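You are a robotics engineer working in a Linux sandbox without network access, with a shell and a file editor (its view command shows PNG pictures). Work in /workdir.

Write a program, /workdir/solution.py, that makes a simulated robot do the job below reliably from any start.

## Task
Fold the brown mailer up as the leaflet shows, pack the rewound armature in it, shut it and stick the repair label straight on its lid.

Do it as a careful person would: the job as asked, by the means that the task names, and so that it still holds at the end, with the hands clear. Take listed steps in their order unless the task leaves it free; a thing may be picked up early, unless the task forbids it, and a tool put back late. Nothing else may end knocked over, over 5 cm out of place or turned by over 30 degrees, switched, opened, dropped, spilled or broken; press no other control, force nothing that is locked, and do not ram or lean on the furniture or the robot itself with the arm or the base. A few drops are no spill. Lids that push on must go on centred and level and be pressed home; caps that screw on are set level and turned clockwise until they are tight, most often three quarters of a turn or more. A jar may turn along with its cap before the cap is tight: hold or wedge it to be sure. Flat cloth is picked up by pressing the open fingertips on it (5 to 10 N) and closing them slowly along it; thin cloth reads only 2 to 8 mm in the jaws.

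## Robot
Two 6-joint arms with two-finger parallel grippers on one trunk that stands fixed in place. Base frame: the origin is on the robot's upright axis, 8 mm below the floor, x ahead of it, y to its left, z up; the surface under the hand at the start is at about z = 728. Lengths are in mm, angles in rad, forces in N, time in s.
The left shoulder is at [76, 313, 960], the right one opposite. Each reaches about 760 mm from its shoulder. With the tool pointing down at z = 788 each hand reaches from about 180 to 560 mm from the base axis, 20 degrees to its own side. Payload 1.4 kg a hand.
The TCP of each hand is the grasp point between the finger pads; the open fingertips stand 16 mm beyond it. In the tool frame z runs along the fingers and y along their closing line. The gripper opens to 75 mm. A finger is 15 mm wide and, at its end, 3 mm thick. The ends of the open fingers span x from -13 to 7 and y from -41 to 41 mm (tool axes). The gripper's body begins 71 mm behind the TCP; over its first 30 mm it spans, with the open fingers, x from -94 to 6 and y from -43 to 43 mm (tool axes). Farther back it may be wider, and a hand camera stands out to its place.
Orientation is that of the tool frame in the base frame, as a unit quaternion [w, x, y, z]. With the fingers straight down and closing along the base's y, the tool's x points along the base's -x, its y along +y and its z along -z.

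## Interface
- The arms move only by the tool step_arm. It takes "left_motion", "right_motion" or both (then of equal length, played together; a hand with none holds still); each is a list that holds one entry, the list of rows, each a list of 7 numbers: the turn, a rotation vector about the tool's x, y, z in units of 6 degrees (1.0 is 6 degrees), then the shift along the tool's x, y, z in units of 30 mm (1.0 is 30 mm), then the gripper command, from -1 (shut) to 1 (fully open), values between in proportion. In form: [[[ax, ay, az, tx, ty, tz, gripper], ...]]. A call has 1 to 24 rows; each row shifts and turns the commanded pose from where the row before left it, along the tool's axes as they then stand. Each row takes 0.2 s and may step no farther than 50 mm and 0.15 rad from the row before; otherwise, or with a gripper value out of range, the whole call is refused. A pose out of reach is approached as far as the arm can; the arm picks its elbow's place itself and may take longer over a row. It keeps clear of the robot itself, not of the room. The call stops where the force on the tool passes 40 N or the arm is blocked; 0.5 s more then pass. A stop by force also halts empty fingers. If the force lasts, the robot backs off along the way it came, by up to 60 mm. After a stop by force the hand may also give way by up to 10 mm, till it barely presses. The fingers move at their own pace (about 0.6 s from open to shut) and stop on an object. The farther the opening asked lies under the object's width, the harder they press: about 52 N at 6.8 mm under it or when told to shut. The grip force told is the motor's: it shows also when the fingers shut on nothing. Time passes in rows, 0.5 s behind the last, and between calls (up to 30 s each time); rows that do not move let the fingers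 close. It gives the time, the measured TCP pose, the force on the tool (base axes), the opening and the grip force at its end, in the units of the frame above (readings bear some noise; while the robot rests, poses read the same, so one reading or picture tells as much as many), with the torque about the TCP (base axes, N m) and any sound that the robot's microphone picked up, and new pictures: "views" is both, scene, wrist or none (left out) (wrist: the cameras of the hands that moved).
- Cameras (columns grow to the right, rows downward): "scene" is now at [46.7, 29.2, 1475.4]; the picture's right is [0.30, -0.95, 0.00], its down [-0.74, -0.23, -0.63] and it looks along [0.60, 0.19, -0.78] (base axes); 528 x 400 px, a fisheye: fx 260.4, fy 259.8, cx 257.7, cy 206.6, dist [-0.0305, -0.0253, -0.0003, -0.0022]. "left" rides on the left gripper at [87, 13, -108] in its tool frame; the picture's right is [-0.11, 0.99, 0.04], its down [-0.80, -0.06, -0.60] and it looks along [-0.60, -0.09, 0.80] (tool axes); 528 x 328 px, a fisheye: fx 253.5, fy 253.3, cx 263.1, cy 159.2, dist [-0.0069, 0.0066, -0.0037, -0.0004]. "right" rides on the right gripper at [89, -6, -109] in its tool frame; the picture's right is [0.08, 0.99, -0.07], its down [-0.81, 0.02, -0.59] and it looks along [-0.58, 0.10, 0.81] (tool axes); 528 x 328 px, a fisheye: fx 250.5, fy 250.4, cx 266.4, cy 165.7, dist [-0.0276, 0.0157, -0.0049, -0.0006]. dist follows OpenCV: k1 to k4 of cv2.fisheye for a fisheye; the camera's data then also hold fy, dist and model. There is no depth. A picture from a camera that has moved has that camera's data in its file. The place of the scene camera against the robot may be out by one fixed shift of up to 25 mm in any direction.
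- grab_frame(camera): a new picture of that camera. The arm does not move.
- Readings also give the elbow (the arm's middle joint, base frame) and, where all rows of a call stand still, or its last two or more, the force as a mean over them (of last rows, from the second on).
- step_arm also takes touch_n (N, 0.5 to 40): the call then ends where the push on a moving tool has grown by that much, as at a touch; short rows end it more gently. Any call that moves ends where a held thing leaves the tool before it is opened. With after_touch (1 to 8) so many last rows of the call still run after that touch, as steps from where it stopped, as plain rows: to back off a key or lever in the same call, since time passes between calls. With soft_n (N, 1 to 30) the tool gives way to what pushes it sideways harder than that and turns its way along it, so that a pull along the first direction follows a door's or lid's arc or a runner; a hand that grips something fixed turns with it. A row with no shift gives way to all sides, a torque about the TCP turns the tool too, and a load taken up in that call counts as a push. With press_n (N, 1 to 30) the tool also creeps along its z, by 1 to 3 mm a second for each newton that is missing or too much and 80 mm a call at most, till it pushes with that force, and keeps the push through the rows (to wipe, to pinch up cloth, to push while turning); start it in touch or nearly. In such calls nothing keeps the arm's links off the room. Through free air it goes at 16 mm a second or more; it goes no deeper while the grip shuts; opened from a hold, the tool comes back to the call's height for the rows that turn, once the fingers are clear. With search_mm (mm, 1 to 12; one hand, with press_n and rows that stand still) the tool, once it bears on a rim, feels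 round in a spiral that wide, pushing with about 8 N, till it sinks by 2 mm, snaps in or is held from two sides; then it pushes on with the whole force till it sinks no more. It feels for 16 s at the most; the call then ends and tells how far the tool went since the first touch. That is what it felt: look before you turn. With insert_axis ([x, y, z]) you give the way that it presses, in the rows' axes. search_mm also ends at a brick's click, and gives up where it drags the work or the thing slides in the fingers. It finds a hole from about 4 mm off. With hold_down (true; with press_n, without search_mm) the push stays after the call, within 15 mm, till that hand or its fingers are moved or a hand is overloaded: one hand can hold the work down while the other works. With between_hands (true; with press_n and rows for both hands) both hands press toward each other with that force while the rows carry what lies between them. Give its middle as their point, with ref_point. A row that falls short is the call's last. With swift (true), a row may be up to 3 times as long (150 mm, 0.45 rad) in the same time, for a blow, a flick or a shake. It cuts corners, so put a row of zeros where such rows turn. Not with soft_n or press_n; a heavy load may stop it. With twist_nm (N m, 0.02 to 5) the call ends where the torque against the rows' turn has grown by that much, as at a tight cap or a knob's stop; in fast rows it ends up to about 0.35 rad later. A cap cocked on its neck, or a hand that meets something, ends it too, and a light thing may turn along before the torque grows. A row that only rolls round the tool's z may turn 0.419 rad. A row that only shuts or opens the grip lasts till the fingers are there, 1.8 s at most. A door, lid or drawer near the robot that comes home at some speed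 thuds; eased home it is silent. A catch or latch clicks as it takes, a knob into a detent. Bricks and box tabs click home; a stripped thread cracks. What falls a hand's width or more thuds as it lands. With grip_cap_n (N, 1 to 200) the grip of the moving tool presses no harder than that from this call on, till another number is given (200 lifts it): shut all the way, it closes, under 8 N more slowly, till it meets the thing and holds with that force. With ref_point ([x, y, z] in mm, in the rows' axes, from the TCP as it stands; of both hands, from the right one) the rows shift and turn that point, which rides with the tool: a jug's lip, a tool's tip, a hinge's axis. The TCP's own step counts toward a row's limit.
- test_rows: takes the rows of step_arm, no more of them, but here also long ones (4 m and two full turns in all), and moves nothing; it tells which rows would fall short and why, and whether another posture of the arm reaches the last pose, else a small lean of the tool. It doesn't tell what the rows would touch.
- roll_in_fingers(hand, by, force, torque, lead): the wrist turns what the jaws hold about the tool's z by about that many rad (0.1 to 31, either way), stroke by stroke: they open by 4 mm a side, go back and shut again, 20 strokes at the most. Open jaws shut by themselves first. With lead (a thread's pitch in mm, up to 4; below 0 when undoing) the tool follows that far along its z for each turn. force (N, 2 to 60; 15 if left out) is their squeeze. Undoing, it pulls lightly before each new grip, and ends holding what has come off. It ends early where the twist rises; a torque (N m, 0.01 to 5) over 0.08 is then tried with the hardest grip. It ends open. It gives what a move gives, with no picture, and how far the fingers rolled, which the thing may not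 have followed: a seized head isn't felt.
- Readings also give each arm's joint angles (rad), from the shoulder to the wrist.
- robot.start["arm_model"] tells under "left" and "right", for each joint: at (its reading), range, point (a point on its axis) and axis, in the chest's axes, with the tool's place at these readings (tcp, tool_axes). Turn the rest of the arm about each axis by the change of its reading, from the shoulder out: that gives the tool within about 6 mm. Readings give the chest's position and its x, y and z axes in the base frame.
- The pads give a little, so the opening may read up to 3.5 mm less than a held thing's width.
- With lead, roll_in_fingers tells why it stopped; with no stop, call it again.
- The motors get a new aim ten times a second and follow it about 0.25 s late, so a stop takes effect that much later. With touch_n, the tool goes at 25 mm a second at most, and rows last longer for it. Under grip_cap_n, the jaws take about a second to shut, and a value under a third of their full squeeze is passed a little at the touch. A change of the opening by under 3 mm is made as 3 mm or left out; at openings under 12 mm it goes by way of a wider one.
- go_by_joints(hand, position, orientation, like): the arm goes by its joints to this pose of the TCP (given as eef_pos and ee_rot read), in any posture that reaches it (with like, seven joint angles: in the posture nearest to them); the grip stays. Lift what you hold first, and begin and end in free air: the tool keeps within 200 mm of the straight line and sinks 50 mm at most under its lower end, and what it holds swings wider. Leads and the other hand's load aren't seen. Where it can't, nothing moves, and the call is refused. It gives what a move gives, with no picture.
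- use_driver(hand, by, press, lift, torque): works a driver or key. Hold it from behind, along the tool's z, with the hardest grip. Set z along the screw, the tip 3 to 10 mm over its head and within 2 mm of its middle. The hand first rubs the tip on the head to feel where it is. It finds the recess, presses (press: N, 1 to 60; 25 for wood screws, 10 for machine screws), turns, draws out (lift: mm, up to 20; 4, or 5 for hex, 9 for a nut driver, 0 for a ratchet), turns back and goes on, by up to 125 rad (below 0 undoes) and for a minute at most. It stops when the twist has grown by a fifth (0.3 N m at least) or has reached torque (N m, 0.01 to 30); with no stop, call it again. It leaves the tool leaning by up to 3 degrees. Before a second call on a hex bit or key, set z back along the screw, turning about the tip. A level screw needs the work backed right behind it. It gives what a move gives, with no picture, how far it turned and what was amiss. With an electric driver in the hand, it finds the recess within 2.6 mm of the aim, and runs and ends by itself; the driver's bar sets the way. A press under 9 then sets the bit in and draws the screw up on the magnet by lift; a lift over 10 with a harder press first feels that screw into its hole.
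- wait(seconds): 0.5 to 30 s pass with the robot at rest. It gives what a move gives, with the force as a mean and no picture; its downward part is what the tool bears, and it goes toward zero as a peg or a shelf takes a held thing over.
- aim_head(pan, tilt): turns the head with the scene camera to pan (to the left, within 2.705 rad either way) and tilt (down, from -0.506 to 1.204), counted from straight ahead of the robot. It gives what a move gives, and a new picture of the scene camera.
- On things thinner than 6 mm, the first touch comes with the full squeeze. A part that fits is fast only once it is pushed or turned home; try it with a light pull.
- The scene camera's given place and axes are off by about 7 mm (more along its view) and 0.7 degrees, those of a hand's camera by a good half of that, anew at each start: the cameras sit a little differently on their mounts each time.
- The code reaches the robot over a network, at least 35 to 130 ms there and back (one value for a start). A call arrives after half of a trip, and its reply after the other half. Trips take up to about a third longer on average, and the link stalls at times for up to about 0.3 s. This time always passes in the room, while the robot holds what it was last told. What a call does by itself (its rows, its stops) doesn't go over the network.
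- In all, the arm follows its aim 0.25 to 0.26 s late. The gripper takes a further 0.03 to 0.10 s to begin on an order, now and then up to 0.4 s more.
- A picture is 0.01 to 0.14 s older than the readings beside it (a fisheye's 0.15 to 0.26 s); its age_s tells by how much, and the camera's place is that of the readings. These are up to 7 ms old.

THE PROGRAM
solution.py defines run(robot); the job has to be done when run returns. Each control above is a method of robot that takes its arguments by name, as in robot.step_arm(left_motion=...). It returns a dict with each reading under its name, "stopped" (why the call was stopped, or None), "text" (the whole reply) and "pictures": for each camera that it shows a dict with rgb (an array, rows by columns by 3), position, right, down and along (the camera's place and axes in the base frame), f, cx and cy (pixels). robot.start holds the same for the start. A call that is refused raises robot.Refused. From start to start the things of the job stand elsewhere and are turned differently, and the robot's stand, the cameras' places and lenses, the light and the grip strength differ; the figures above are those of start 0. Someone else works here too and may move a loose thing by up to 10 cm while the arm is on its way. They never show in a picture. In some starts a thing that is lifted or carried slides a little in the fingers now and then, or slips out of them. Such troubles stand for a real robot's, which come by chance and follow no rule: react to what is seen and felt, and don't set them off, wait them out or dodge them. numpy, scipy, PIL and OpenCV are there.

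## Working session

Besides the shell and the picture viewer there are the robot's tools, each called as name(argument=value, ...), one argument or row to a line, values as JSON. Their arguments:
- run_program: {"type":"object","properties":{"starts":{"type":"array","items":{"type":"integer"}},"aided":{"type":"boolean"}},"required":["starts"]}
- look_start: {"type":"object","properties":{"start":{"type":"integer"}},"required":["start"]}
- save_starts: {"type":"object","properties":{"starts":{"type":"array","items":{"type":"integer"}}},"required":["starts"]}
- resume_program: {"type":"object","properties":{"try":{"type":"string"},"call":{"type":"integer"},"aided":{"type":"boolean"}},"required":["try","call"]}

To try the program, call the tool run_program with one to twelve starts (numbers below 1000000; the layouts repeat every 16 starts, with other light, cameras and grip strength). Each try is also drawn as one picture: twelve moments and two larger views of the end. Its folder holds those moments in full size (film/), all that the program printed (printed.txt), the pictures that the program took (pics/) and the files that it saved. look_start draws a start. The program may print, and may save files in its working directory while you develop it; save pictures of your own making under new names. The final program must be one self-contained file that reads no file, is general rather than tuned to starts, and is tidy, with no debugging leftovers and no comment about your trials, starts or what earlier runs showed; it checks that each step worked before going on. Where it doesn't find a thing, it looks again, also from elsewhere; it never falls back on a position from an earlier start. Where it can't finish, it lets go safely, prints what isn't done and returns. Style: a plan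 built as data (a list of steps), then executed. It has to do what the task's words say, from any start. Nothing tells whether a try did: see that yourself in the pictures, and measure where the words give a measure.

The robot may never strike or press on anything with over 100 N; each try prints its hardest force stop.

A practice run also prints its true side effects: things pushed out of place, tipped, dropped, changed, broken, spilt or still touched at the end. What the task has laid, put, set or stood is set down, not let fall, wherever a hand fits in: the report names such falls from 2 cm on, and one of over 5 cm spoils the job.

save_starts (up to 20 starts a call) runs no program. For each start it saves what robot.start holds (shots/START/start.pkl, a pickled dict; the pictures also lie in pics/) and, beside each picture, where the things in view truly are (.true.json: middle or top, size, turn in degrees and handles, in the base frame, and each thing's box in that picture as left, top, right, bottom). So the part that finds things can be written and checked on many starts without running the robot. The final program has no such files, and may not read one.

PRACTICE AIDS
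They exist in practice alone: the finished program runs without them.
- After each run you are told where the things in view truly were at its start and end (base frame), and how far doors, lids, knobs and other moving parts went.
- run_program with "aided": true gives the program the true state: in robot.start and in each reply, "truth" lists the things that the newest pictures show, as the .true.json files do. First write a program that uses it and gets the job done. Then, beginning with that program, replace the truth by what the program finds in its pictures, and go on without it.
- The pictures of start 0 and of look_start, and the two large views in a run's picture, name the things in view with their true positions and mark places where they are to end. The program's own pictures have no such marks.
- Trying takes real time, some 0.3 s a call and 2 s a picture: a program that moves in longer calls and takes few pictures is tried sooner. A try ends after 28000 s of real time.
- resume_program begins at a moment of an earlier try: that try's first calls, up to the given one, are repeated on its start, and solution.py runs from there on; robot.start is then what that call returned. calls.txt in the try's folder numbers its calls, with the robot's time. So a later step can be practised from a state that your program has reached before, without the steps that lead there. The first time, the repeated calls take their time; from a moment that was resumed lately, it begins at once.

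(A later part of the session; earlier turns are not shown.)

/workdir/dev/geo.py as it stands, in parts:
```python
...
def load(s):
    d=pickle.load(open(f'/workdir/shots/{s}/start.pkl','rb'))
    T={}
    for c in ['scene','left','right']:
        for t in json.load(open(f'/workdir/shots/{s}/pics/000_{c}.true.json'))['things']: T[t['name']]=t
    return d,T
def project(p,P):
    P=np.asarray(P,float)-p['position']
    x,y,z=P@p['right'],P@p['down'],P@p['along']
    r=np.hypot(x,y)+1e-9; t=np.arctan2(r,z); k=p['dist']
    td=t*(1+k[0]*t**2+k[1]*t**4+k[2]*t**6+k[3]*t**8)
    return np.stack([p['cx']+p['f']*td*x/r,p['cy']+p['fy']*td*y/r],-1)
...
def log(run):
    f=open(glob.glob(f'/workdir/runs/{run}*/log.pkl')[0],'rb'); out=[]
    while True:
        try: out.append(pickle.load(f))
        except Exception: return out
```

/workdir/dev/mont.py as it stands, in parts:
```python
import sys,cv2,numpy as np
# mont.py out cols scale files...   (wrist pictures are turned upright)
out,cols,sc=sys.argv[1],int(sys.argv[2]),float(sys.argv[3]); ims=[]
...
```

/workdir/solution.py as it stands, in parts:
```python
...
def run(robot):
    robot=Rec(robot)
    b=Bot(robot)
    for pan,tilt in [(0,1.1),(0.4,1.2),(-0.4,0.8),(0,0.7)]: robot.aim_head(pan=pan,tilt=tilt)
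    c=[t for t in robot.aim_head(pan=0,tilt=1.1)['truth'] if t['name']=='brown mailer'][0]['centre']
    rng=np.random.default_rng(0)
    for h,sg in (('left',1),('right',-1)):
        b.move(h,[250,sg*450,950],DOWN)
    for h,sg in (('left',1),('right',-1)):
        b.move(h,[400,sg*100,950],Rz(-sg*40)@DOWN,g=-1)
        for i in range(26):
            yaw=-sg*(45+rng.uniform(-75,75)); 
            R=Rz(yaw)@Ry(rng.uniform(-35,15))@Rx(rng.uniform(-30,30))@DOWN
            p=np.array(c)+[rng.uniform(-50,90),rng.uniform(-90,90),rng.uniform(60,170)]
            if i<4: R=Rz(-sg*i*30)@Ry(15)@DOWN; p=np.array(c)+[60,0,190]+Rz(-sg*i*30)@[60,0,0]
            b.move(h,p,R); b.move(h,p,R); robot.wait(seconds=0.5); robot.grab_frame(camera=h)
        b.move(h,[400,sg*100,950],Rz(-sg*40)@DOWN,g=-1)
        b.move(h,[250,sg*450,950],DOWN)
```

View /workdir/tmp/a.png

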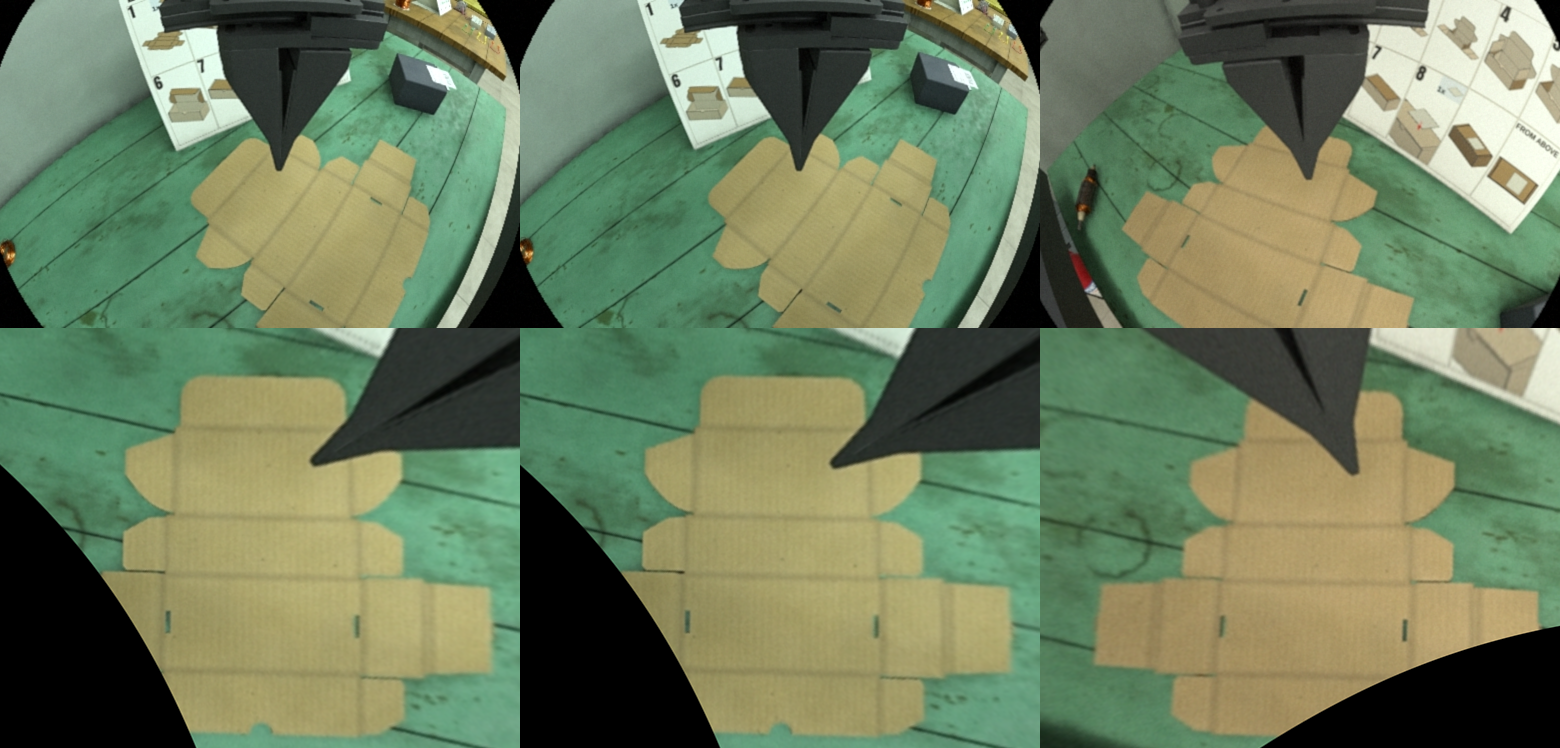

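```bash
cd /workdir; cat > dev/fit0.py <<'EOF'
import sys; sys.path.insert(0,'/workdir/dev')
from geo import *
from scipy.spatial.transform import Rotation as Rot
from scipy.optimize import least_squares
from scipy.ndimage import map_coordinates, gaussian_filter
np.set_printoptions(precision=2,suppress=True,linewidth=200)
HALF=[(0,247.4),(68,247.4),(78,243),(83,233),(83,196),(87,192),(125,179),(132,172),(134,160),(129,139),(118,122),(103,111),(88,107),(95,104),(115,102),(135,90),(135,50),(135,46.5),(164,46.5),(164,43),(221.5,43),(221.5,-43),(164,-43),(164,-46.5),(135,-46.5),(135,-90),(115,-102),(95,-105),(12,-105),(8,-97),(0,-94)]
def outline(half,step=4):
    P=np.array(half+[(-x,y) for x,y in half[::-1][1:]],float); pts=[];nr=[]
    for a,b in zip(P[:-1],P[1:]):
        L=np.linalg.norm(b-a)
        if L<5: continue
        n=int(max(1,L//step)); t=(np.arange(n)+.5)/n
        pts+=list(a+t[:,None]*(b-a)); nr+=[np.array([-(b-a)[1],(b-a)[0]])/L]*n
    return np.c_[pts,np.zeros(len(pts))],np.c_[nr,np.zeros(len(pts))]
def moved(p,x):
    R=Rot.from_rotvec(x[:3]).as_matrix(); q=dict(p)
    for k in('right','down','along'): q[k]=R@p[k]
    q['position']=p['position']+x[3:6]; return q
def fitcam(p,P,N,x=None,ranges=(25,15,8,4,3)):
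    im=gaussian_filter(p['rgb'].astype(float),(.6,.6,0)); f=(im[...,0]-im[...,1]); lum=im.max(2)
    fn=f/(im[...,0]+im[...,1]+10)
    x=np.zeros(6) if x is None else x
    for rg in ranges:
        q=moved(p,x); uv=project(q,P); tg=project(q,P+np.cross(N,[0,0,1]))-uv; n=np.c_[-tg[:,1],tg[:,0]]; n/=np.linalg.norm(n,axis=1)[:,None]
        n*=np.sign(((project(q,P+N)-uv)*n).sum(1))[:,None]
        s=np.arange(-rg-3,rg+3.01,.5); S=uv[:,None]+s[None,:,None]*n[:,None]
        g=lambda I:map_coordinates(I,[S[...,1],S[...,0]],order=1,cval=0)
        v,vn,l=g(f),g(fn),g(lum)
        d=v[:,4:-8]-v[:,8:-4]; ok=(vn[:,:-12]>0.0)&(vn[:,12:]<-0.08)&(l[:,:-12]>90)&(l[:,12:]>70)
        d=np.where(ok,d,0); k=d.argmax(1); i=np.arange(len(k)); good=(d[i,k]>12)&(k>0)&(k<d.shape[1]-1)
        k=np.clip(k,1,d.shape[1]-2); a,b,c=d[i,k-1],d[i,k],d[i,k+1]; off=s[6:-6][k]+.5*np.clip((a-c)/(2*(a-2*b+c)-1e-9),-.5,.5)
        E=(uv+off[:,None]*n)[good]; nn=n[good]
        fun=lambda x:np.r_[((project(moved(p,x),P[good])-E)*nn).sum(1),x[:3]/.1,x[3:]/20]
        r=least_squares(fun,x,loss='cauchy',f_scale=max(.5,rg/5),x_scale=[.01]*3+[2]*3); x=r.x
    return x,good.sum(),np.median(abs(r.fun)),np.linalg.inv(r.jac.T@r.jac),(good,E,nn)
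if __name__=='__main__':
    L=log('003'); a=np.radians(-75);R=Rot.from_euler('z',a).as_matrix(); c0=np.array([335,4,725.5])
    P,N=outline(HALF); P=P@R.T+c0; N=N@R.T
    X,Y=np.meshgrid(np.arange(-240,240.1,.4),np.arange(260,-120,-.4)); G=np.stack([X,Y,X*0],-1)@R.T+c0
    acc=0;W=0
    for n,k,o,t in L:
        if n!='grab_frame': continue
        p=o['pictures'][k['camera']]; x,ng,res,C,_=fitcam(p,P,N)
        print(k['camera'][0],np.degrees(x[:3]),x[3:],ng,round(res,2))
        if res<.8 and ng>100:
            q=moved(p,x);uv=project(q,G).astype(np.float32); im=cv2.remap(p['rgb'],uv[...,0],uv[...,1],cv2.INTER_CUBIC).astype(float)
            D=G-q['position'];w=(im.max(2)>90)*(abs(D[...,2])/(D**2).sum(2))**4
            acc=acc+im*w[...,None];W=W+w
    acc=acc+acc[:,::-1];W=W+W[:,::-1]
    M=(acc/(W[...,None]+1e-30))[:,600:,::-1].astype(np.uint8); M=cv2.resize(M,None,fx=1.6,fy=1.6)
    for x in range(0,240,20): cv2.line(M,(x*4,0),(x*4,1600),(255,255,255),1); cv2.putText(M,str(x),(x*4+2,12),0,.45,(0,0,0),1)
    for y in range(-100,260,20): cv2.line(M,(0,(260-y)*4),(1000,(260-y)*4),(255,255,255),1); cv2.putText(M,str(y),(920,(260-y)*4),0,.45,(0,0,0),1)
    cv2.imwrite('tmp/a.png',M)
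EOF
python3 dev/fit0.py | awk 'NR%2==1'
```

```text
l [ 1.27 -2.04  1.23] [-0.2  -4.71 -4.48] 268 0.37
l [ 1.06 -2.09  1.19] [-0.55 -4.33 -4.76] 268 0.31
l [-0.44 -2.1   1.24] [-2.72 -0.55 -2.51] 203 0.44
l [ 0.   -3.02  0.68] [-0.99 -4.19 -7.14] 212 0.39
l [ 1.59 -3.48  0.62] [ -4.36  -5.41 -10.02] 176 0.55
l [ 0.57 -1.39  1.32] [-1.56 -1.61 -3.47] 203 0.51
l [ 0.83 -2.52  0.93] [-0.09 -4.53 -7.12] 259 0.32
l [-0.25 -2.2   0.7 ] [-1.28 -2.13 -4.19] 218 0.48
l [ 0.4  -2.61  0.97] [-3.61 -5.4  -5.02] 223 0.45
l [ 1.05 -2.96  0.82] [-2.54 -2.31 -9.01] 255 0.5
l [-0.71 -3.01  0.06] [-0.53  0.17 -7.25] 230 0.4
l [ 1.04 -2.38  1.12] [-3.03 -4.03 -1.11] 234 0.35
l [ 1.38 -2.18  0.6 ] [-1.95 -5.41 -5.71] 229 0.38
r [ 2.91 -3.79  1.36] [-2.26  2.93 -7.74] 255 0.51
r [ 2.91 -3.57  1.32] [-0.99  3.08 -7.95] 253 0.57
r [ 3.18 -2.88  1.68] [-7.7   8.75  4.84] 201 0.41
r [ 1.88 -4.54  1.74] [2.08 6.48 1.82] 258 0.45
r [ 4.17 -3.54  1.67] [-5.16  4.84 -9.81] 185 0.34
r [ 3.71 -2.63  1.15] [  7.77   6.85 -13.21] 182 0.36
r [ 3.67 -3.14  1.93] [-0.14  4.91 -2.34] 233 0.48
r [ 3.57 -3.83  1.31] [-8.67 -3.12 -5.7 ] 200 0.56
r [ 3.41 -1.81  1.57] [-11.85  10.41  -2.74] 149 0.44
r [ 3.72 -3.11  1.98] [-5.6   4.69 -3.67] 240 0.57
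r [ 3.74 -2.22  1.22] [  0.39   7.02 -10.83] 217 0.39
r [ 3.56 -2.62  2.03] [-4.52  6.23  1.47] 255 0.52
r [ 3.46 -2.63  1.55] [-13.07   7.51   1.28] 225 0.37
```

View /workdir/tmp/a.png

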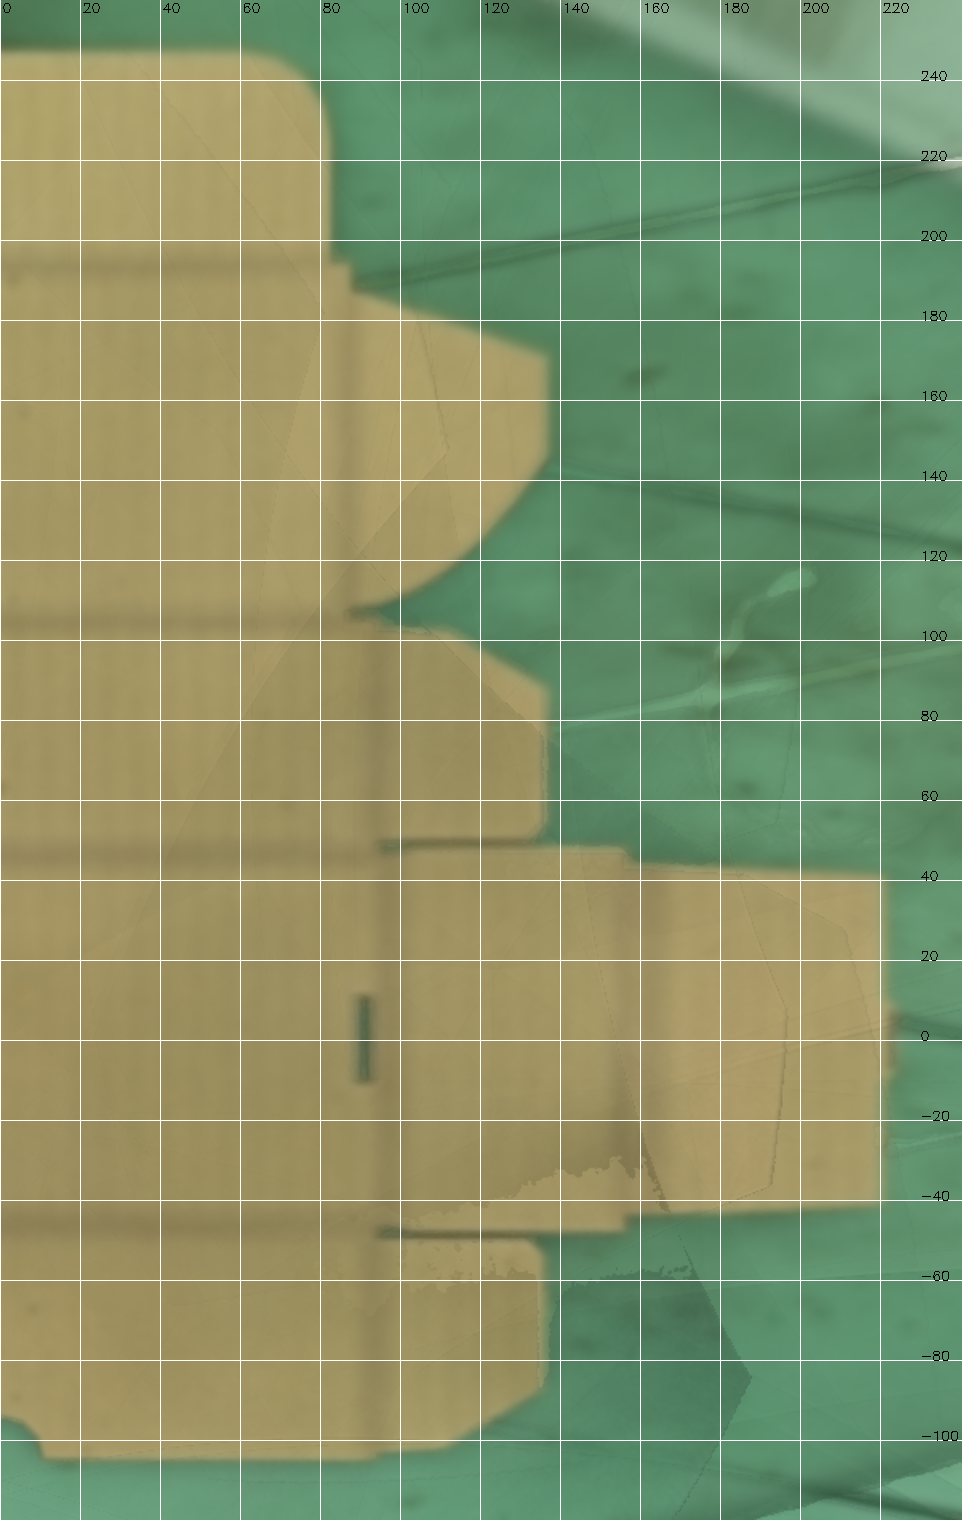

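```bash
cd /workdir; python3 - <<'EOF'
s=open('dev/fit0.py').read()
import re
s=re.sub(r'HALF=.*',"HALF=[(0,247.4),(60,247.4),(69,245.5),(76,241),(81,234),(83,226),(83,195),(87.5,194),(87.5,187.5),(137,171),(137,146),(129,134.5),(119,123.5),(108,115),(97,110),(94,107),(96,104),(112,102.5),(136.5,88),(136.5,52),(136.5,48),(157,48),(157,44),(221.5,41.5),(221.5,-41.5),(157,-44),(157,-48),(136.5,-48),(136.5,-52),(136.5,-87.5),(111,-102),(95,-103),(94,-104.8),(11,-104.8),(8,-97.5),(0,-94)]",s,count=1)
open('dev/fit0.py','w').write(s)
EOF
cat > dev/kin0.py <<'EOF'
from fit0 import *
def frames(m,q):
    R=np.eye(3);t=np.array([0,0,960.]);pts=[];ax=[]
    for i in (0,1,3,4,5,6):
        a=np.array(m['axis'][i]);a=a/np.linalg.norm(a);p=np.array(m['point'][i]); pts.append(R@p+t);ax.append(R@a)
        Q=Rot.from_rotvec(a*(q[len(ax)-1]-m['at'][i])).as_matrix(); t=t+R@(p-Q@p); R=R@Q
    return np.array(pts),np.array(ax),R@m['tcp']+t,R@np.array(m['tool_axes']).T
def q6(o,h): return np.delete(o[h+'_joint angles'],2)
def qmat(q): return Rot.from_quat([q[1],q[2],q[3],q[0]]).as_matrix()
if __name__=='__main__':
    L=log('003'); M=L[0][2]['arm_model']
    for h in ('left','right'):
        E=[]
        for n,k,o,t in L:
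            if n=='wait':
                _,_,p,R=frames(M[h],q6(o,h)); E.append(np.r_[p-o[h+'_eef_pos'],np.degrees(Rot.from_matrix(R@qmat(o[h+'_ee_rot']).T).as_rotvec())])
        print(h,np.mean(E,0),np.std(E,0))
        np.set_printoptions(precision=3)
        for x in frames(M[h],[0,0,np.pi/2,np.pi/2,np.pi/2,0]): print(x)
    a=np.radians(-75);R=Rot.from_euler('z',a).as_matrix(); c0=np.array([335,4,725.5])
    P,N=outline(HALF); P=P@R.T+c0; N=N@R.T; D=[]
    for i,(n,k,o,t) in enumerate(L):
        if n=='grab_frame':
            h=k['camera'];p=o['pictures'][h]; x,ng,res,C,_=fitcam(p,P,N); D.append((h,L[i-1][2],p,x,ng,res,C))
    pickle.dump(D,open('tmp/D.pkl','wb')); print(np.median([d[5] for d in D]),np.median([np.sqrt(np.diag(d[6])) for d in D],0)*[57,57,57,1,1,1])
EOF
cd dev; cd ..; python3 dev/kin0.py
cat > dev/kin1.py <<'EOF'
from kin0 import *
L=log('003'); M=L[0][2]['arm_model']; D=pickle.load(open('tmp/D.pkl','rb'))
def grav(pts,ax,p,R):
    coms=[(pts[1]+pts[2])/2,(pts[2]+pts[3])/2,(pts[3]+pts[4])/2,pts[5],p+R@[-40,0,-80]]; ms=[1.47,.98,.47,.4,.6]
    return np.array([sum(ax[j]@np.cross(c-pts[j],[0,0,-9.81*m])/1000 for k,(c,m) in enumerate(zip(coms,ms)) if k+1>=j) for j in range(6)])
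for h in ('left','right'):
    d=[x for x in D if x[0]==h and x[5]<.8]
    groups=dict(off=(6,.05),cr=(3,.01),ct=(3,5),br=(3,.02),bt=(3,5),comp=(6,.01),lash=(6,.01),gain=(6,.02),sn=(6,.02),cs=(6,.02))
    for use in (['off'],['off','cr','ct'],['off','cr','ct','br','bt'],['off','cr','ct','comp'],['off','cr','ct','comp','lash'],['off','cr','ct','comp','lash','br','bt'],['off','cr','ct','comp','lash','br','bt','gain']):
        pre=[]
        for _,o,p,x,ng,res,C in d:
            q=q6(o,h); f=frames(M[h],q); pre.append((q,grav(*f),f[2],f[3],np.linalg.cholesky(np.linalg.inv(C*.25+np.diag([.001]*3+[.3]*3)**2)).T))
        def un(v):
            out={};i=0
            for k,(n,s) in groups.items():
                if k in use: out[k]=v[i:i+n]*s;i+=n
                else: out[k]=np.zeros(n)
            return out
        def fun(v,raw=False):
            u=un(v);r=[]
            for (_,o,p,x,ng,res,C),(q,tau,p0,R0,W) in zip(d,pre):
                _,_,p1,R1=frames(M[h],q+u['off']+u['comp']*tau+u['lash']*np.tanh(tau/.05)+u['gain']*(q-[0,.8,1.5,1,1.57,0]))
                B=Rot.from_rotvec(u['br']).as_matrix(); sh=np.array(M[h]['point'][0])+[0,0,960]; p1=B@(p1-sh)+sh+u['bt'];R1=B@R1
                c=p1+R1@(R0.T@(p['position']-p0)+u['ct']); dR=R1@Rot.from_rotvec(u['cr']).as_matrix()@R0.T
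                e=np.r_[Rot.from_matrix(dR).as_rotvec(),c-p['position']]-x
                r.append(np.r_[np.degrees(e[:3]),e[3:]+np.cross(e[:3],p0-p['position'])] if raw else W@e)
            return np.array(r) if raw else np.r_[np.concatenate(r),v]
        r=least_squares(fun,np.zeros(sum(groups[k][0] for k in use)),loss='soft_l1')
        print(h,use,round(r.cost),np.std(fun(r.x,True),0))
        if len(use) in(7,8): print({k:(np.degrees(v) if k not in('ct','bt') else v) for k,v in un(r.x).items() if k in use})
EOF
python3 dev/kin1.py
```

```text
left [ 0.06  0.12  0.02  0.01 -0.01  0.01] [0.2  0.25 0.19 0.04 0.05 0.04]
[[  60.     300.     919.1  ]
 [  80.012  300.016  960.   ]
 [  79.989  300.017 1224.01 ]
 [ 325.009  299.992 1284.04 ]
 [ 364.496  300.044 1209.991]
 [ 324.966  300.027 1174.74 ]]
[[ 0.  0. -1.]
 [-0.  1.  0.]
 [-0.  1.  0.]
 [-0.  1. -0.]
 [ 1.  0.  0.]
 [-0. -0.  1.]]
[ 281.005  300.038 1043.694]
[[-1. -0.  0.]
 [-0.  1.  0.]
 [-0.  0. -1.]]
right [-0.157  0.08  -0.177  0.035  0.051  0.071] [0.148 0.171 0.265 0.052 0.053 0.065]
[[  60.    -300.     919.1  ]
 [  79.955 -299.986  960.   ]
 [  79.986 -299.962 1224.009]
 [ 324.935 -299.995 1284.092]
 [ 364.416 -299.99  1210.056]
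 [ 325.007 -300.026 1174.771]]
[[ 0.  0.  1.]
 [-0.  1.  0.]
 [-0.  1.  0.]
 [-0.  1.  0.]
 [-1. -0. -0.]
 [ 0. -0. -1.]]
[ 280.98  -299.997 1043.711]
[[-1. -0.  0.]
 [-0.  1. -0.]
 [-0. -0. -1.]]
0.19185897592730478 [0.17  0.158 0.11  1.019 1.022 0.499]
left ['off'] 301 [0.22 0.19 0.2  1.2  2.25 0.71]
left ['off', 'cr', 'ct'] 265 [0.25 0.19 0.19 1.05 1.61 0.7 ]
left ['off', 'cr', 'ct', 'br', 'bt'] 166 [0.16 0.19 0.16 0.94 1.15 0.44]
left ['off', 'cr', 'ct', 'comp'] 195 [0.22 0.22 0.2  1.01 0.94 0.38]
left ['off', 'cr', 'ct', 'comp', 'lash'] 192 [0.23 0.2  0.2  0.93 0.97 0.36]
left ['off', 'cr', 'ct', 'comp', 'lash', 'br', 'bt'] 106 [0.15 0.1  0.17 0.73 0.86 0.28]
{'off': array([ 0.12,  0.91, -0.13, -1.86,  1.78,  1.18]), 'cr': array([-0.07, -0.03, -0.08]), 'ct': array([-2.52,  1.73,  2.51]), 'br': array([-0.17, -0.82, -0.02]), 'bt': array([-5.9 , -1.95,  2.13]), 'comp': array([ 0.  , -0.  ,  0.12,  0.34,  0.27,  0.01]), 'lash': array([-0.  ,  0.03, -0.01,  0.1 ,  0.07,  0.26])}
left ['off', 'cr', 'ct', 'comp', 'lash', 'br', 'bt', 'gain'] 103 [0.15 0.1  0.17 0.73 0.86 0.27]
{'off': array([ 0.12,  0.52, -0.32, -1.6 ,  1.77,  1.18]), 'cr': array([-0.06,  0.02, -0.08]), 'ct': array([-2.57,  1.76,  2.3 ]), 'br': array([-0.15, -0.81, -0.02]), 'bt': array([-5.66, -1.8 ,  0.35]), 'comp': array([0.  , 0.02, 0.14, 0.05, 0.36, 0.01]), 'lash': array([ 0.  ,  0.02, -0.01,  0.13,  0.07,  0.3 ]), 'gain': array([ 0.04, -0.01,  0.  , -0.24,  0.14, -0.04])}
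right ['off'] 763 [0.24 0.34 0.15 3.38 3.42 4.06]
right ['off', 'cr', 'ct'] 753 [0.32 0.35 0.2  3.35 3.36 4.09]
right ['off', 'cr', 'ct', 'br', 'bt'] 411 [0.14 0.25 0.16 4.07 1.8  1.7 ]
right ['off', 'cr', 'ct', 'comp'] 480 [0.35 0.27 0.19 3.65 2.97 1.15]
right ['off', 'cr', 'ct', 'comp', 'lash'] 471 [0.38 0.3  0.15 3.59 2.83 1.17]
right ['off', 'cr', 'ct', 'comp', 'lash', 'br', 'bt'] 371 [0.2  0.21 0.15 3.73 1.63 1.5 ]
{'off': array([ 0.12, -0.48,  0.58, -5.9 , -0.54, -1.24]), 'cr': array([-0.23, -0.1 , -0.03]), 'ct': array([-2.51, -0.73,  1.5 ]), 'br': array([ 0.12, -0.41,  0.02]), 'bt': array([-14.02,  -1.97,   8.28]), 'comp': array([-0.  ,  0.1 ,  0.15,  0.33, -0.34,  0.01]), 'lash': array([-0.  , -0.02,  0.02,  0.12,  0.29,  0.29])}
right ['off', 'cr', 'ct', 'comp', 'lash', 'br', 'bt', 'gain'] 339 [0.21 0.18 0.17 3.55 1.66 0.94]
{'off': array([-0.38,  2.24, -0.23, -5.47, -0.47, -1.38]), 'cr': array([-0.25, -0.06, -0.02]), 'ct': array([-2.63, -0.51,  0.68]), 'br': array([ 0.28, -0.37, -0.06]), 'bt': array([-12.34,   0.49,   3.  ]), 'comp': array([ 0.  , -0.28,  0.5 , -0.82, -0.03,  0.02]), 'lash': array([-0.  ,  0.07, -0.01,  0.2 ,  0.25,  0.75]), 'gain': array([ 0.63,  2.07, -0.57, -1.12,  0.18, -0.01])}
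```

```bash
cd /workdir; python3 - <<'EOF'
s=open('dev/kin1.py').read()
s=s.replace("for h in ('left','right'):","for h in ('right',):")
import re
s=re.sub(r"for use in \(.*\):","for use in (['off','cr','ct','comp','lash','br','bt'],):",s)
s+="        np.set_printoptions(precision=1);print(np.c_[fun(r.x,True),[x[4] for x in d],[x[5] for x in d]])\n"
open('dev/kin2.py','w').write(s)
EOF
python3 dev/kin2.py
```

```text
right ['off', 'cr', 'ct', 'comp', 'lash', 'br', 'bt'] 371 [0.2  0.21 0.15 3.73 1.63 1.5 ]
{'off': array([ 0.12, -0.48,  0.58, -5.9 , -0.54, -1.24]), 'cr': array([-0.23, -0.1 , -0.03]), 'ct': array([-2.51, -0.73,  1.5 ]), 'br': array([ 0.12, -0.41,  0.02]), 'bt': array([-14.02,  -1.97,   8.28]), 'comp': array([-0.  ,  0.1 ,  0.15,  0.33, -0.34,  0.01]), 'lash': array([-0.  , -0.02,  0.02,  0.12,  0.29,  0.29])}
[[ -0.2   0.    0.1  -0.5   1.4   0.5 261.    0.2]
 [ -0.2   0.    0.1  -0.6   2.2   0.6 261.    0.2]
 [ -0.1  -0.1   0.1  -1.2   1.8   0.6 259.    0.2]
 [ -0.2  -0.1   0.2  -1.4   2.1   0.6 261.    0.2]
 [ -0.2   0.   -0.1   1.   -0.6  -0.2 201.    0.2]
 [ -0.    0.1  -0.2   2.7  -1.9  -2.3 281.    0.3]
 [  0.   -0.1  -0.3   0.1  -0.9  -0.4 267.    0.2]
 [ -0.    0.1  -0.    2.   -0.5  -0.  171.    0.2]
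 [ -0.1  -0.1  -0.4   1.5   0.6  -0.4 186.    0.1]
 [  0.1  -0.   -0.    3.   -3.8  -2.3 205.    0.2]
 [ -0.1  -0.5   0.2 -11.1   1.7   2.9 183.    0.2]
 [ -0.    0.2  -0.    0.5  -0.1   1.2 189.    0.2]
 [ -0.4  -0.2  -0.3  -0.3   1.9  -1.5 230.    0.2]
 [  0.4  -0.1   0.   -2.   -0.1   0.1 238.    0.2]
 [ -0.4   0.1  -0.    0.7   3.2  -2.  206.    0.2]
 [ -0.1  -0.   -0.    3.   -1.4  -1.2 206.    0.2]
 [  0.3   0.3  -0.1   1.7   0.1  -2.3 159.    0.2]
 [ -0.   -0.6  -0.2  -9.    1.    1.8 137.    0.2]
 [  0.1  -0.1  -0.1   0.3  -1.3   0.4 249.    0.2]
 [ -0.5  -0.1   0.   -2.6   2.    2.  218.    0.2]
 [ -0.2  -0.    0.2  -6.3   2.8   2.6 219.    0.2]
 [ -0.1  -0.    0.   -0.2   1.1   0.3 200.    0.2]
 [  0.   -0.1  -0.1   0.   -0.4   0.8 258.    0.2]
 [ -0.3  -0.5  -0.   -8.8   2.    2.9 214.    0.3]
 [ -0.1   0.3  -0.    3.3  -0.6  -0.2 225.    0.1]
 [ -0.1   0.1  -0.2   0.4  -0.9  -0.9 212.    0.2]]
```

```bash
cd /workdir; cat > dev/kin2.py <<'EOF'
from kin0 import *
L=log('003'); M=L[0][2]['arm_model']; D=pickle.load(open('tmp/D.pkl','rb'))
def grav(pts,ax,p,R):
    coms=[(pts[1]+pts[2])/2,(pts[2]+pts[3])/2,(pts[3]+pts[4])/2,pts[5],p+R@[-40,0,-80]]; ms=[1.47,.98,.47,.4,.6]
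    return np.array([sum(ax[j]@np.cross(c-pts[j],[0,0,-9.81*m])/1000 for k,(c,m) in enumerate(zip(coms,ms)) if k+1>=j) for j in range(6)])
I=np.eye(3);Z=np.zeros((3,3))
def basis(h,o,p):
    q=q6(o,h);pts,ax,t,R=frames(M[h],q);c=p['position'];tau=grav(pts,ax,t,R)
    tw=lambda A,P:np.c_[A,np.cross(A,c-P)].T
    J=tw(ax,pts); tr=lambda A:np.c_[A*0,A].T
    links=[ax[1],np.cross(ax[1],ax[0]),(pts[2]-pts[1])/264,(pts[3]-pts[2])/252,ax[4],np.cross(ax[3],ax[4]),np.cross(ax[4],ax[5])]
    return dict(off=J*.05,cr=tw(R.T,c)*.01,ct=tr(R.T)*5,br=tw(I,pts[0])*.02,bt=tr(I)*10,comp=J*tau*.005,lash=J*np.tanh(tau/.05)*.005,gain=J*(q-[0,.8,1.5,1,1.57,0])*.02,
       link=tr(np.array(links))*10,wr=tw(I,t)*.05,jr=tw(ax,t)*.05,tr=tw(R.T,t)*.05,sn=J*np.sin(q)*.02,cs=J*np.cos(q)*.02)
for h in ('left','right'):
    d=[x for x in D if x[0]==h and x[5]<.8]; B=[basis(*x[:3]) for x in d]
    Ws=[np.linalg.cholesky(np.linalg.inv(x[6]*.25+np.diag([.001]*3+[.3]*3)**2)).T for x in d]
    for ex in ('','link','wr','jr','tr','sn cs','link lash','wr lash','jr lash','link wr lash','link br lash'):
        use=('off cr ct bt comp '+ex).split()
        A=[np.hstack([b[k] for k in use]) for b in B]
        AA=np.vstack([W@a for W,a in zip(Ws,A)]+[np.eye(A[0].shape[1])]); y=np.r_[np.concatenate([W@x[3] for W,x in zip(Ws,d)]),np.zeros(A[0].shape[1])]
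        v=np.linalg.lstsq(AA,y,rcond=None)[0]; E=np.array([a@v-x[3] for a,x in zip(A,d)])
        E[:,3:]+=np.cross(E[:,:3],[np.array(x[1][h+'_eef_pos'])-x[2]['position'] for x in d])
        print(h,ex.ljust(14),round(((AA@v-y)**2).sum()),E.std(0)*[57,57,57,1,1,1])
        if ex in('link lash','jr lash','wr lash'):
            i=0
            for k in use: n=B[0][k].shape[1]; print('  ',k,v[i:i+n],end='');i+=n
            print()
EOF
python3 dev/kin2.py
```

```text
left                552 [0.17 0.11 0.22 0.83 0.79 0.45]
left link           478 [0.14 0.12 0.22 0.72 0.72 0.45]
left wr             434 [0.16 0.11 0.17 0.78 0.75 0.41]
left jr             514 [0.17 0.11 0.22 0.76 0.78 0.42]
left tr             552 [0.17 0.11 0.22 0.83 0.79 0.45]
left sn cs          525 [0.16 0.11 0.22 0.8  0.79 0.44]
left link lash      466 [0.14 0.12 0.22 0.69 0.73 0.42]
   off [ 0.01  0.4  -0.26 -0.64  0.76  0.38]   cr [-0.14 -0.05 -0.11]   ct [-0.56  0.3   0.37]   bt [-0.31 -0.58  0.08]   comp [ 0.   -0.11  0.4   0.96  0.38  0.03]   link [ 0.01  0.62  0.04  0.01 -0.12 -0.26  0.04]   lash [ 0.    0.04 -0.03  0.22  0.21  0.61]
left wr lash        416 [0.16 0.1  0.17 0.74 0.79 0.37]
   off [ 0.03 -0.1   0.1  -0.5   0.6   0.42]   cr [-0.1  -0.03 -0.15]   ct [-0.55  0.34  0.42]   bt [-0.44 -0.25  0.09]   comp [0.   0.1  0.16 1.54 0.46 0.02]   wr [ 0.04 -0.21 -0.02]   lash [ 0.   -0.01  0.01  0.34  0.15  0.45]
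left jr lash        504 [0.17 0.1  0.22 0.73 0.8  0.38]
   off [ 0.05 -0.06  0.08 -0.48  0.66  0.14]   cr [-0.11 -0.06 -0.05]   ct [-0.53  0.2   0.45]   bt [-0.44 -0.25  0.13]   comp [-0.    0.1   0.13  1.87  0.38  0.03]   jr [-0.06 -0.05 -0.05 -0.05  0.11  0.23]   lash [-0.   -0.01  0.01  0.24  0.11  0.56]
left link wr lash   348 [0.12 0.11 0.17 0.7  0.69 0.31]
left link br lash   356 [0.12 0.11 0.17 0.69 0.73 0.31]
right                3074 [0.21 0.2  0.17 3.27 2.13 1.45]
right link           2549 [0.2  0.17 0.17 2.98 2.35 0.85]
right wr             2638 [0.23 0.17 0.17 3.07 2.07 1.38]
right jr             2740 [0.22 0.17 0.16 3.1  2.06 1.36]
right tr             3074 [0.21 0.2  0.17 3.27 2.13 1.45]
right sn cs          2462 [0.2  0.24 0.17 2.93 2.11 1.01]
right link lash      2419 [0.23 0.19 0.16 2.88 2.22 0.83]
   off [-0.03 -1.17  1.03 -1.96 -0.09 -0.52]   cr [-0.71 -0.06 -0.12]   ct [-0.63 -0.37 -0.47]   bt [-0.72 -0.09  0.18]   comp [ 0.    0.55 -0.13  1.63 -2.75  0.03]   link [ 0.5   0.39  0.72 -0.4   0.64 -0.92 -0.11]   lash [ 0.   -0.12  0.1   0.47  1.09  0.59]
right wr lash        2536 [0.25 0.19 0.15 2.98 1.98 1.39]
   off [-0.48 -0.76  0.57 -2.13 -0.32 -0.3 ]   cr [-0.42 -0.1  -0.12]   ct [-0.65 -0.36 -0.15]   bt [-1.79  0.8   0.86]   comp [0.   0.63 0.63 1.02 0.1  0.09]   wr [-0.02 -0.28  0.66]   lash [ 0.   -0.08  0.06  0.48  0.78  1.78]
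right jr lash        2642 [0.25 0.18 0.15 3.   1.98 1.37]
   off [-0.48 -0.72  0.59 -2.12 -0.31 -0.27]   cr [-0.49 -0.06 -0.13]   ct [-0.66 -0.36 -0.18]   bt [-1.77  0.8   0.89]   comp [ 0.    0.62  0.56  1.1  -0.59  0.05]   jr [ 0.58 -0.08 -0.08 -0.08  0.2  -0.11]   lash [ 0.   -0.07  0.06  0.51  0.81  0.96]
right link wr lash   2050 [0.21 0.2  0.14 2.72 2.01 0.85]
right link br lash   2414 [0.23 0.19 0.16 2.89 2.23 0.83]
```

```bash
cd /workdir; cat > dev/kin3.py <<'EOF'
from kin0 import *
L=log('003'); M=L[0][2]['arm_model']; D=pickle.load(open('tmp/D.pkl','rb'))
np.set_printoptions(precision=1)
for h in ('right','left'):
  rows=[]
  for hh,o,p,x,ng,res,C in D:
    if hh!=h: continue
    q=q6(o,h);pts,ax,t,R=frames(M[h],q);c=p['position']
    ct=R@([-2.6,-.7,1.5] if h=='right' else [-2.6,1.7,2.2])
    e=x[3:]-ct+np.cross(x[:3],t-c); J=np.c_[ax,np.cross(ax,t-pts)].T
    rows.append(np.r_[np.degrees(q).round(),t.round(),e,np.degrees(np.linalg.solve(J,np.r_[x[:3],e]))])
  print(np.array(rows)[3::1 if h=='right' else 2])
EOF
python3 dev/kin3.py
```

```text
[[ 34.   49.   45.   88.   90.   -2.  405.  -67.  937.    2.8   8.9  -2.4   0.5  -4.5   7.8  -7.7  -0.8  -0.8]
 [ 50.   34.  107.    8.   88.  -44.  379.   42.  801.   -8.4   9.7  11.7   1.6  -3.2   4.3  -5.4   0.1  -0.2]
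 [ 36.   53.   62.   75.   85.    7.  365.  -51.  841.   -2.9  11.4  -2.5   1.4  -4.5   7.2  -7.7  -0.5  -0.2]
 [ 22.   23.  107.   36.   51.  -30.  365.  -85.  868.   -1.4   5.5   6.9   0.8  -3.6   3.9  -4.8  -0.5  -1. ]
 [ 59.   36.   99.   33.   91.  -58.  313.   36.  806.   -9.9  12.9   5.8   2.   -2.8   3.8  -5.1  -0.1   0.5]
 [ 42.   40.   80.   63.   62.  -16.  294.    4.  865.   -4.    9.5  -0.7   1.3  -3.5   5.2  -6.6  -0.6  -0.5]
 [ 42.   50.   70.   69.  119.   52.  387.  -69.  828.   -6.1  15.1  -0.8   1.9  -3.3   4.9  -5.6  -0.8   0.6]
 [ 44.   78.   19.   87.   77.  -33.  391.   42.  804.   10.2  10.8  -6.8  -0.1  -6.   12.8 -10.8  -0.7  -1.4]
 [ 46.   27.  122.   -3.  106.   53.  373.    3.  802.   -8.3   8.3  12.9   1.7  -3.3   4.3  -5.3   0.3  -0.3]
 [ 41.   35.   84.   51.   69.  -30.  349.    6.  871.   -2.2   8.2   5.1   0.8  -3.6   4.8  -5.7  -0.7  -0.9]
 [ 43.   59.   39.   87.  102.   45.  386.    2.  885.    0.4  13.8  -3.    1.1  -3.8   7.   -7.4  -0.6  -0.3]
 [ 40.   52.   63.   61.   68.   45.  353.   61.  851.   -4.2   5.1   2.1   0.7  -5.1   8.7  -8.6  -0.5  -0.6]
 [ 52.   57.   63.   62.  118.  -19.  401.  -16.  820.   -9.2  12.6  -1.7   1.7  -3.4   5.8  -6.   -0.8   0.5]
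 [ 59.   60.   58.   63.   94.  -60.  344.   73.  794.   -9.2  13.5   0.8   1.7  -3.3   5.7  -6.2  -0.3   0.2]
 [ 52.   75.   28.   87.   80.  -33.  329.   58.  803.    5.8  12.6  -7.8   0.3  -2.8   6.   -7.2  -0.7  -1.5]
 [ 49.   32.  111.   24.   94.   24.  300.  -13.  784.   -5.7  12.1   6.3   1.8  -2.9   3.6  -5.1  -0.2   0.1]
 [ 58.   66.   27.   85.  113.  -25.  384.   62.  893.   -4.   12.8  -4.7   1.   -8.2  16.5 -12.3  -1.   -0.3]
 [ 49.   66.   27.   87.   92.  -40.  397.   36.  878.    3.   11.9  -4.8   0.4  -6.8  13.9 -11.2  -0.8  -0.8]
 [ 41.   58.   45.   88.   76.  -64.  385.  -15.  869.    0.2  11.3  -3.8   0.9  -4.9   9.   -8.7  -0.5  -0.5]
 [ 55.   17.  124.    8.   96.   -1.  295.    0.  832.   -8.1  10.8  11.1   2.   -3.1   2.9  -4.    0.1   0. ]
 [ 50.   69.   22.   87.  112.   17.  405.   34.  874.    4.7  12.2  -5.5   0.2  -7.4  15.3 -12.1  -1.3  -1.3]
 [ 53.   28.   99.   28.  103.  -53.  384.   17.  875.  -11.2  11.6   8.7   2.1  -3.2   4.1  -4.8   0.2   0.4]
 [ 32.   51.   73.   71.   63.  -20.  335.  -55.  827.   -1.1   8.6  -4.2   1.   -3.9   6.2  -7.5  -0.6  -0.6]]
[[ 34.   48.   46.   88.   89.   -4.  405.   70.  939.    0.7  -1.7  -1.9   0.8  -1.6   3.   -2.7   2.1   2.1]
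 [ 36.   54.   65.   63.   64.  -41.  386.    8.  818.   -0.2  -1.7  -3.5   0.9  -0.9   1.9  -2.5   2.4   2. ]
 [ 42.   49.   64.   52.   79.  -17.  408.  -44.  851.   -0.3  -0.9  -2.3   0.7  -0.8   1.9  -2.    2.1   1.4]
 [ 47.   42.   94.   18.   99.   23.  397.  -44.  787.   -0.3   1.4   0.4   0.6  -0.8   1.8  -1.9   2.3   1.4]
 [ 38.   34.   86.   65.   76.   39.  301.   29.  887.    0.6  -2.6  -4.3   1.1  -0.7   1.2  -1.9   2.4   2.2]
 [ 49.   23.  104.   34.   87.  -62.  354.    9.  869.   -2.2  -0.2  -0.1   1.3  -0.9   1.9  -2.3   2.8   2.2]
 [ 47.   67.   26.   87.   97.  -14.  398.  -21.  869.   -0.7  -3.6  -1.9   1.   -3.3   6.9  -4.9   2.2   2. ]
 [ 47.   66.   30.   88.   95.  -16.  387.  -12.  866.    0.6  -2.8  -2.6   0.8  -2.5   5.4  -4.2   2.3   2.1]
 [ 58.   22.  131.    8.  109.  -28.  295.   66.  791.    0.1  -0.7   2.7   1.   -0.2   0.3  -0.7   2.6   2.1]
 [ 39.   44.   76.   71.   60.  -72.  326.   19.  845.    0.9  -0.9  -4.4   0.9  -1.1   2.2  -3.3   2.2   2.3]
 [ 37.   32.  106.   36.   75.  -76.  368.   67.  799.   -1.8  -0.3  -0.3   1.2  -1.    1.9  -2.4   2.5   2.4]
 [ 44.   26.  106.   20.   97.   67.  376.  -37.  860.    0.4   0.2   0.1   0.8  -0.7   1.3  -1.3   2.5   1.7]]
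```

```bash
cd /workdir; python3 - <<'EOF'
s=open('dev/kin2.py').read()
s=s.replace("    return dict(off=","""    fr=[]
    for j in range(5):
        u=ax[j]; w=ax[j+1] if j in(0,3,4) else (pts[j+1]-pts[j])/np.linalg.norm(pts[j+1]-pts[j]); F=np.array([u,w,np.cross(u,w)])
        fr.append(np.hstack([tw(F,pts[j+1])*.03,tr(F)*10]))
    dq=q-[.8,.8,1.2,1,1.57,0]
    return dict(full=np.hstack(fr),**{f'f{j}':fr[j] for j in range(5)},**{f'q{j}':tr(I)*dq[j]*30 for j in range(6)},**{f'p{j}':tr(I)*(t-[380,0,850])[j]*.1 for j in range(3)},off=""")
import re
s=re.sub(r"for ex in \(.*\):","for ex in ('','full br','full br lash','f0','f1','f2','f3','f4','q0','q1','q2','q3','q4','q5','p0','p1','p2','q0 q1 q2 q3 q4 q5','p0 p1 p2','sn cs full br lash'):",s)
s=s.replace("('left','right')","('right',)")
open('dev/kin4.py','w').write(s)
EOF
python3 dev/kin4.py
```

```text
right                3074 [0.21 0.2  0.17 3.27 2.13 1.45]
right full br        1416 [0.21 0.2  0.2  2.14 1.43 0.88]
right full br lash   1367 [0.23 0.19 0.2  2.11 1.38 0.86]
right f0             3050 [0.22 0.2  0.17 3.23 2.19 1.4 ]
right f1             2050 [0.19 0.22 0.21 2.62 1.33 1.31]
right f2             2333 [0.24 0.26 0.14 2.91 1.33 1.42]
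right f3             2830 [0.26 0.19 0.17 3.03 2.13 1.37]
right f4             3000 [0.22 0.19 0.16 3.27 2.17 1.29]
right q0             2982 [0.22 0.19 0.17 3.21 2.19 1.36]
right q1             2047 [0.18 0.2  0.18 2.66 1.42 1.33]
right q2             1920 [0.16 0.2  0.17 2.64 1.19 1.2 ]
right q3             2446 [0.22 0.2  0.17 2.82 1.62 1.53]
right q4             2886 [0.24 0.18 0.17 3.08 2.3  1.35]
right q5             3025 [0.21 0.21 0.18 3.17 2.11 1.52]
right p0             2864 [0.22 0.21 0.17 3.11 1.95 1.43]
right p1             2801 [0.2  0.18 0.16 3.17 2.   1.49]
right p2             2952 [0.2  0.2  0.17 3.2  2.02 1.43]
right q0 q1 q2 q3 q4 q5 924 [0.18 0.18 0.16 1.59 0.92 0.58]
right p0 p1 p2       2332 [0.18 0.19 0.16 2.86 1.42 1.39]
right sn cs full br lash 901 [0.18 0.17 0.21 1.64 1.38 0.58]
```

```bash
cd /workdir; cat > dev/kin3.py <<'EOF'
from kin0 import *
L=log('003'); M=L[0][2]['arm_model']; D=pickle.load(open('tmp/D.pkl','rb'))
np.set_printoptions(precision=1)
for h in ('right',):
  rows=[];A=[];y=[];S=[]
  for hh,o,p,x,ng,res,C in D:
    if hh!=h: continue
    q=q6(o,h);pts,ax,t,R=frames(M[h],q);c=p['position']
    ct=R@([-2.6,-.7,1.5] if h=='right' else [-2.6,1.7,2.2])
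    e=x[3:]-ct+np.cross(x[:3],t-c); J=np.c_[ax,np.cross(ax,t-pts)].T
    A.append(np.c_[J[:3,[0,3,4,5]],R*.2,np.eye(3)[:,:2]*.3]);y.append(x[:3]);S.append((q,t,e,J,R))
  v=np.linalg.lstsq(np.vstack(A+[np.eye(9)*.05]),np.r_[np.concatenate(y),np.zeros(9)],rcond=None)[0]; print(np.degrees(v*np.r_[1,1,1,1,.2,.2,.2,.3,.3]))
  for q,t,e,J,R in S:
    w=J[3:,3:]@v[1:4]; rows.append(np.r_[np.degrees(q).round(),w,e-w,R.T@(e-w),np.linalg.norm(e)])
  rows=np.array(rows)[3:];print(rows[np.argsort(rows[:,9])])
EOF
python3 dev/kin3.py
```

```text
[ 0.1 -4.9 -0.7 -1.3 -0.4  0.1 -0.1 -0.5  0. ]
[[ 53.   28.   99.   28.  103.  -53.   10.7  16.5   5.9 -21.9  -4.9   2.7  -1.1  18.6 -12.6  18.3]
 [ 52.   57.   63.   62.  118.  -19.   10.7  14.9  -4.9 -20.   -2.3   3.2   9.9  15.4  -9.   15.7]
 [ 50.   34.  107.    8.   88.  -44.   11.6  16.    8.3 -20.   -6.3   3.4   1.4  17.7 -11.6  17.3]
 [ 59.   36.   99.   33.   91.  -58.    9.8  18.9   2.1 -19.7  -6.    3.7  -3.9  19.3  -7.2  17.3]
 [ 46.   27.  122.   -3.  106.   53.   11.2  13.7   9.5 -19.5  -5.4   3.4  12.4  -6.3 -15.1  17.4]
 [ 42.   50.   70.   69.  119.   52.   12.8  13.6  -5.8 -18.9   1.5   5.   16.9  -4.1  -9.1  16.3]
 [ 59.   60.   58.   63.   94.  -60.    9.6  18.7  -2.8 -18.8  -5.3   3.6  -4.3  18.9  -4.3  16.4]
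 [ 22.   23.  107.   36.   51.  -30.   17.3   8.    1.7 -18.7  -2.5   5.2   9.7  16.5  -4.4   9. ]
 [ 55.   17.  124.    8.   96.   -1.   10.4  16.5   7.1 -18.5  -5.7   4.   11.   10.8 -12.4  17.5]
 [ 49.   32.  111.   24.   94.   24.   12.5  16.    1.6 -18.2  -4.    4.6  16.6   4.2  -8.7  14.7]
 [ 36.   53.   62.   75.   85.    7.   14.9  12.3  -7.1 -17.8  -0.8   4.6  16.5   8.1  -1.   12.1]
 [ 42.   40.   80.   63.   62.  -16.   13.6  13.8  -4.2 -17.6  -4.3   3.6  13.   13.1   1.7  10.3]
 [ 40.   52.   63.   61.   68.   45.   13.   12.2  -0.8 -17.2  -7.1   2.9  17.1  -7.9  -1.6   7. ]
 [ 41.   35.   84.   51.   69.  -30.   14.9  14.7   0.7 -17.1  -6.6   4.4   9.7  15.5  -4.7   9.9]
 [ 32.   51.   73.   71.   63.  -20.   15.   10.6  -8.2 -16.1  -2.    4.   12.2  10.9   3.    9.6]
 [ 41.   58.   45.   88.   76.  -64.   14.7  15.1  -5.6 -14.5  -3.8   1.8   0.3  15.    2.1  11.9]
 [ 34.   49.   45.   88.   90.   -2.   16.3  12.3  -4.4 -13.4  -3.4   2.   12.9   5.3  -1.6   9.6]
 [ 58.   66.   27.   85.  113.  -25.    9.4  16.8  -3.2 -13.4  -4.   -1.5   5.7  12.5  -2.7  14.2]
 [ 43.   59.   39.   87.  102.   45.   13.4  14.5  -4.2 -13.   -0.7   1.2  12.8  -1.2  -2.   14.1]
 [ 49.   66.   27.   87.   92.  -40.   12.7  16.7  -3.3  -9.8  -4.8  -1.5   4.9   9.8   1.3  13.2]
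 [ 50.   69.   22.   87.  112.   17.   11.7  15.8  -3.3  -7.   -3.5  -2.1   8.    1.4   0.6  14.2]
 [ 52.   75.   28.   87.   80.  -33.   11.4  16.8  -6.9  -5.6  -4.2  -0.9   4.6   4.7   2.4  15.9]
 [ 44.   78.   19.   87.   77.  -33.   14.   15.5  -4.6  -3.8  -4.7  -2.2   5.6   2.2   2.3  16.3]]
```

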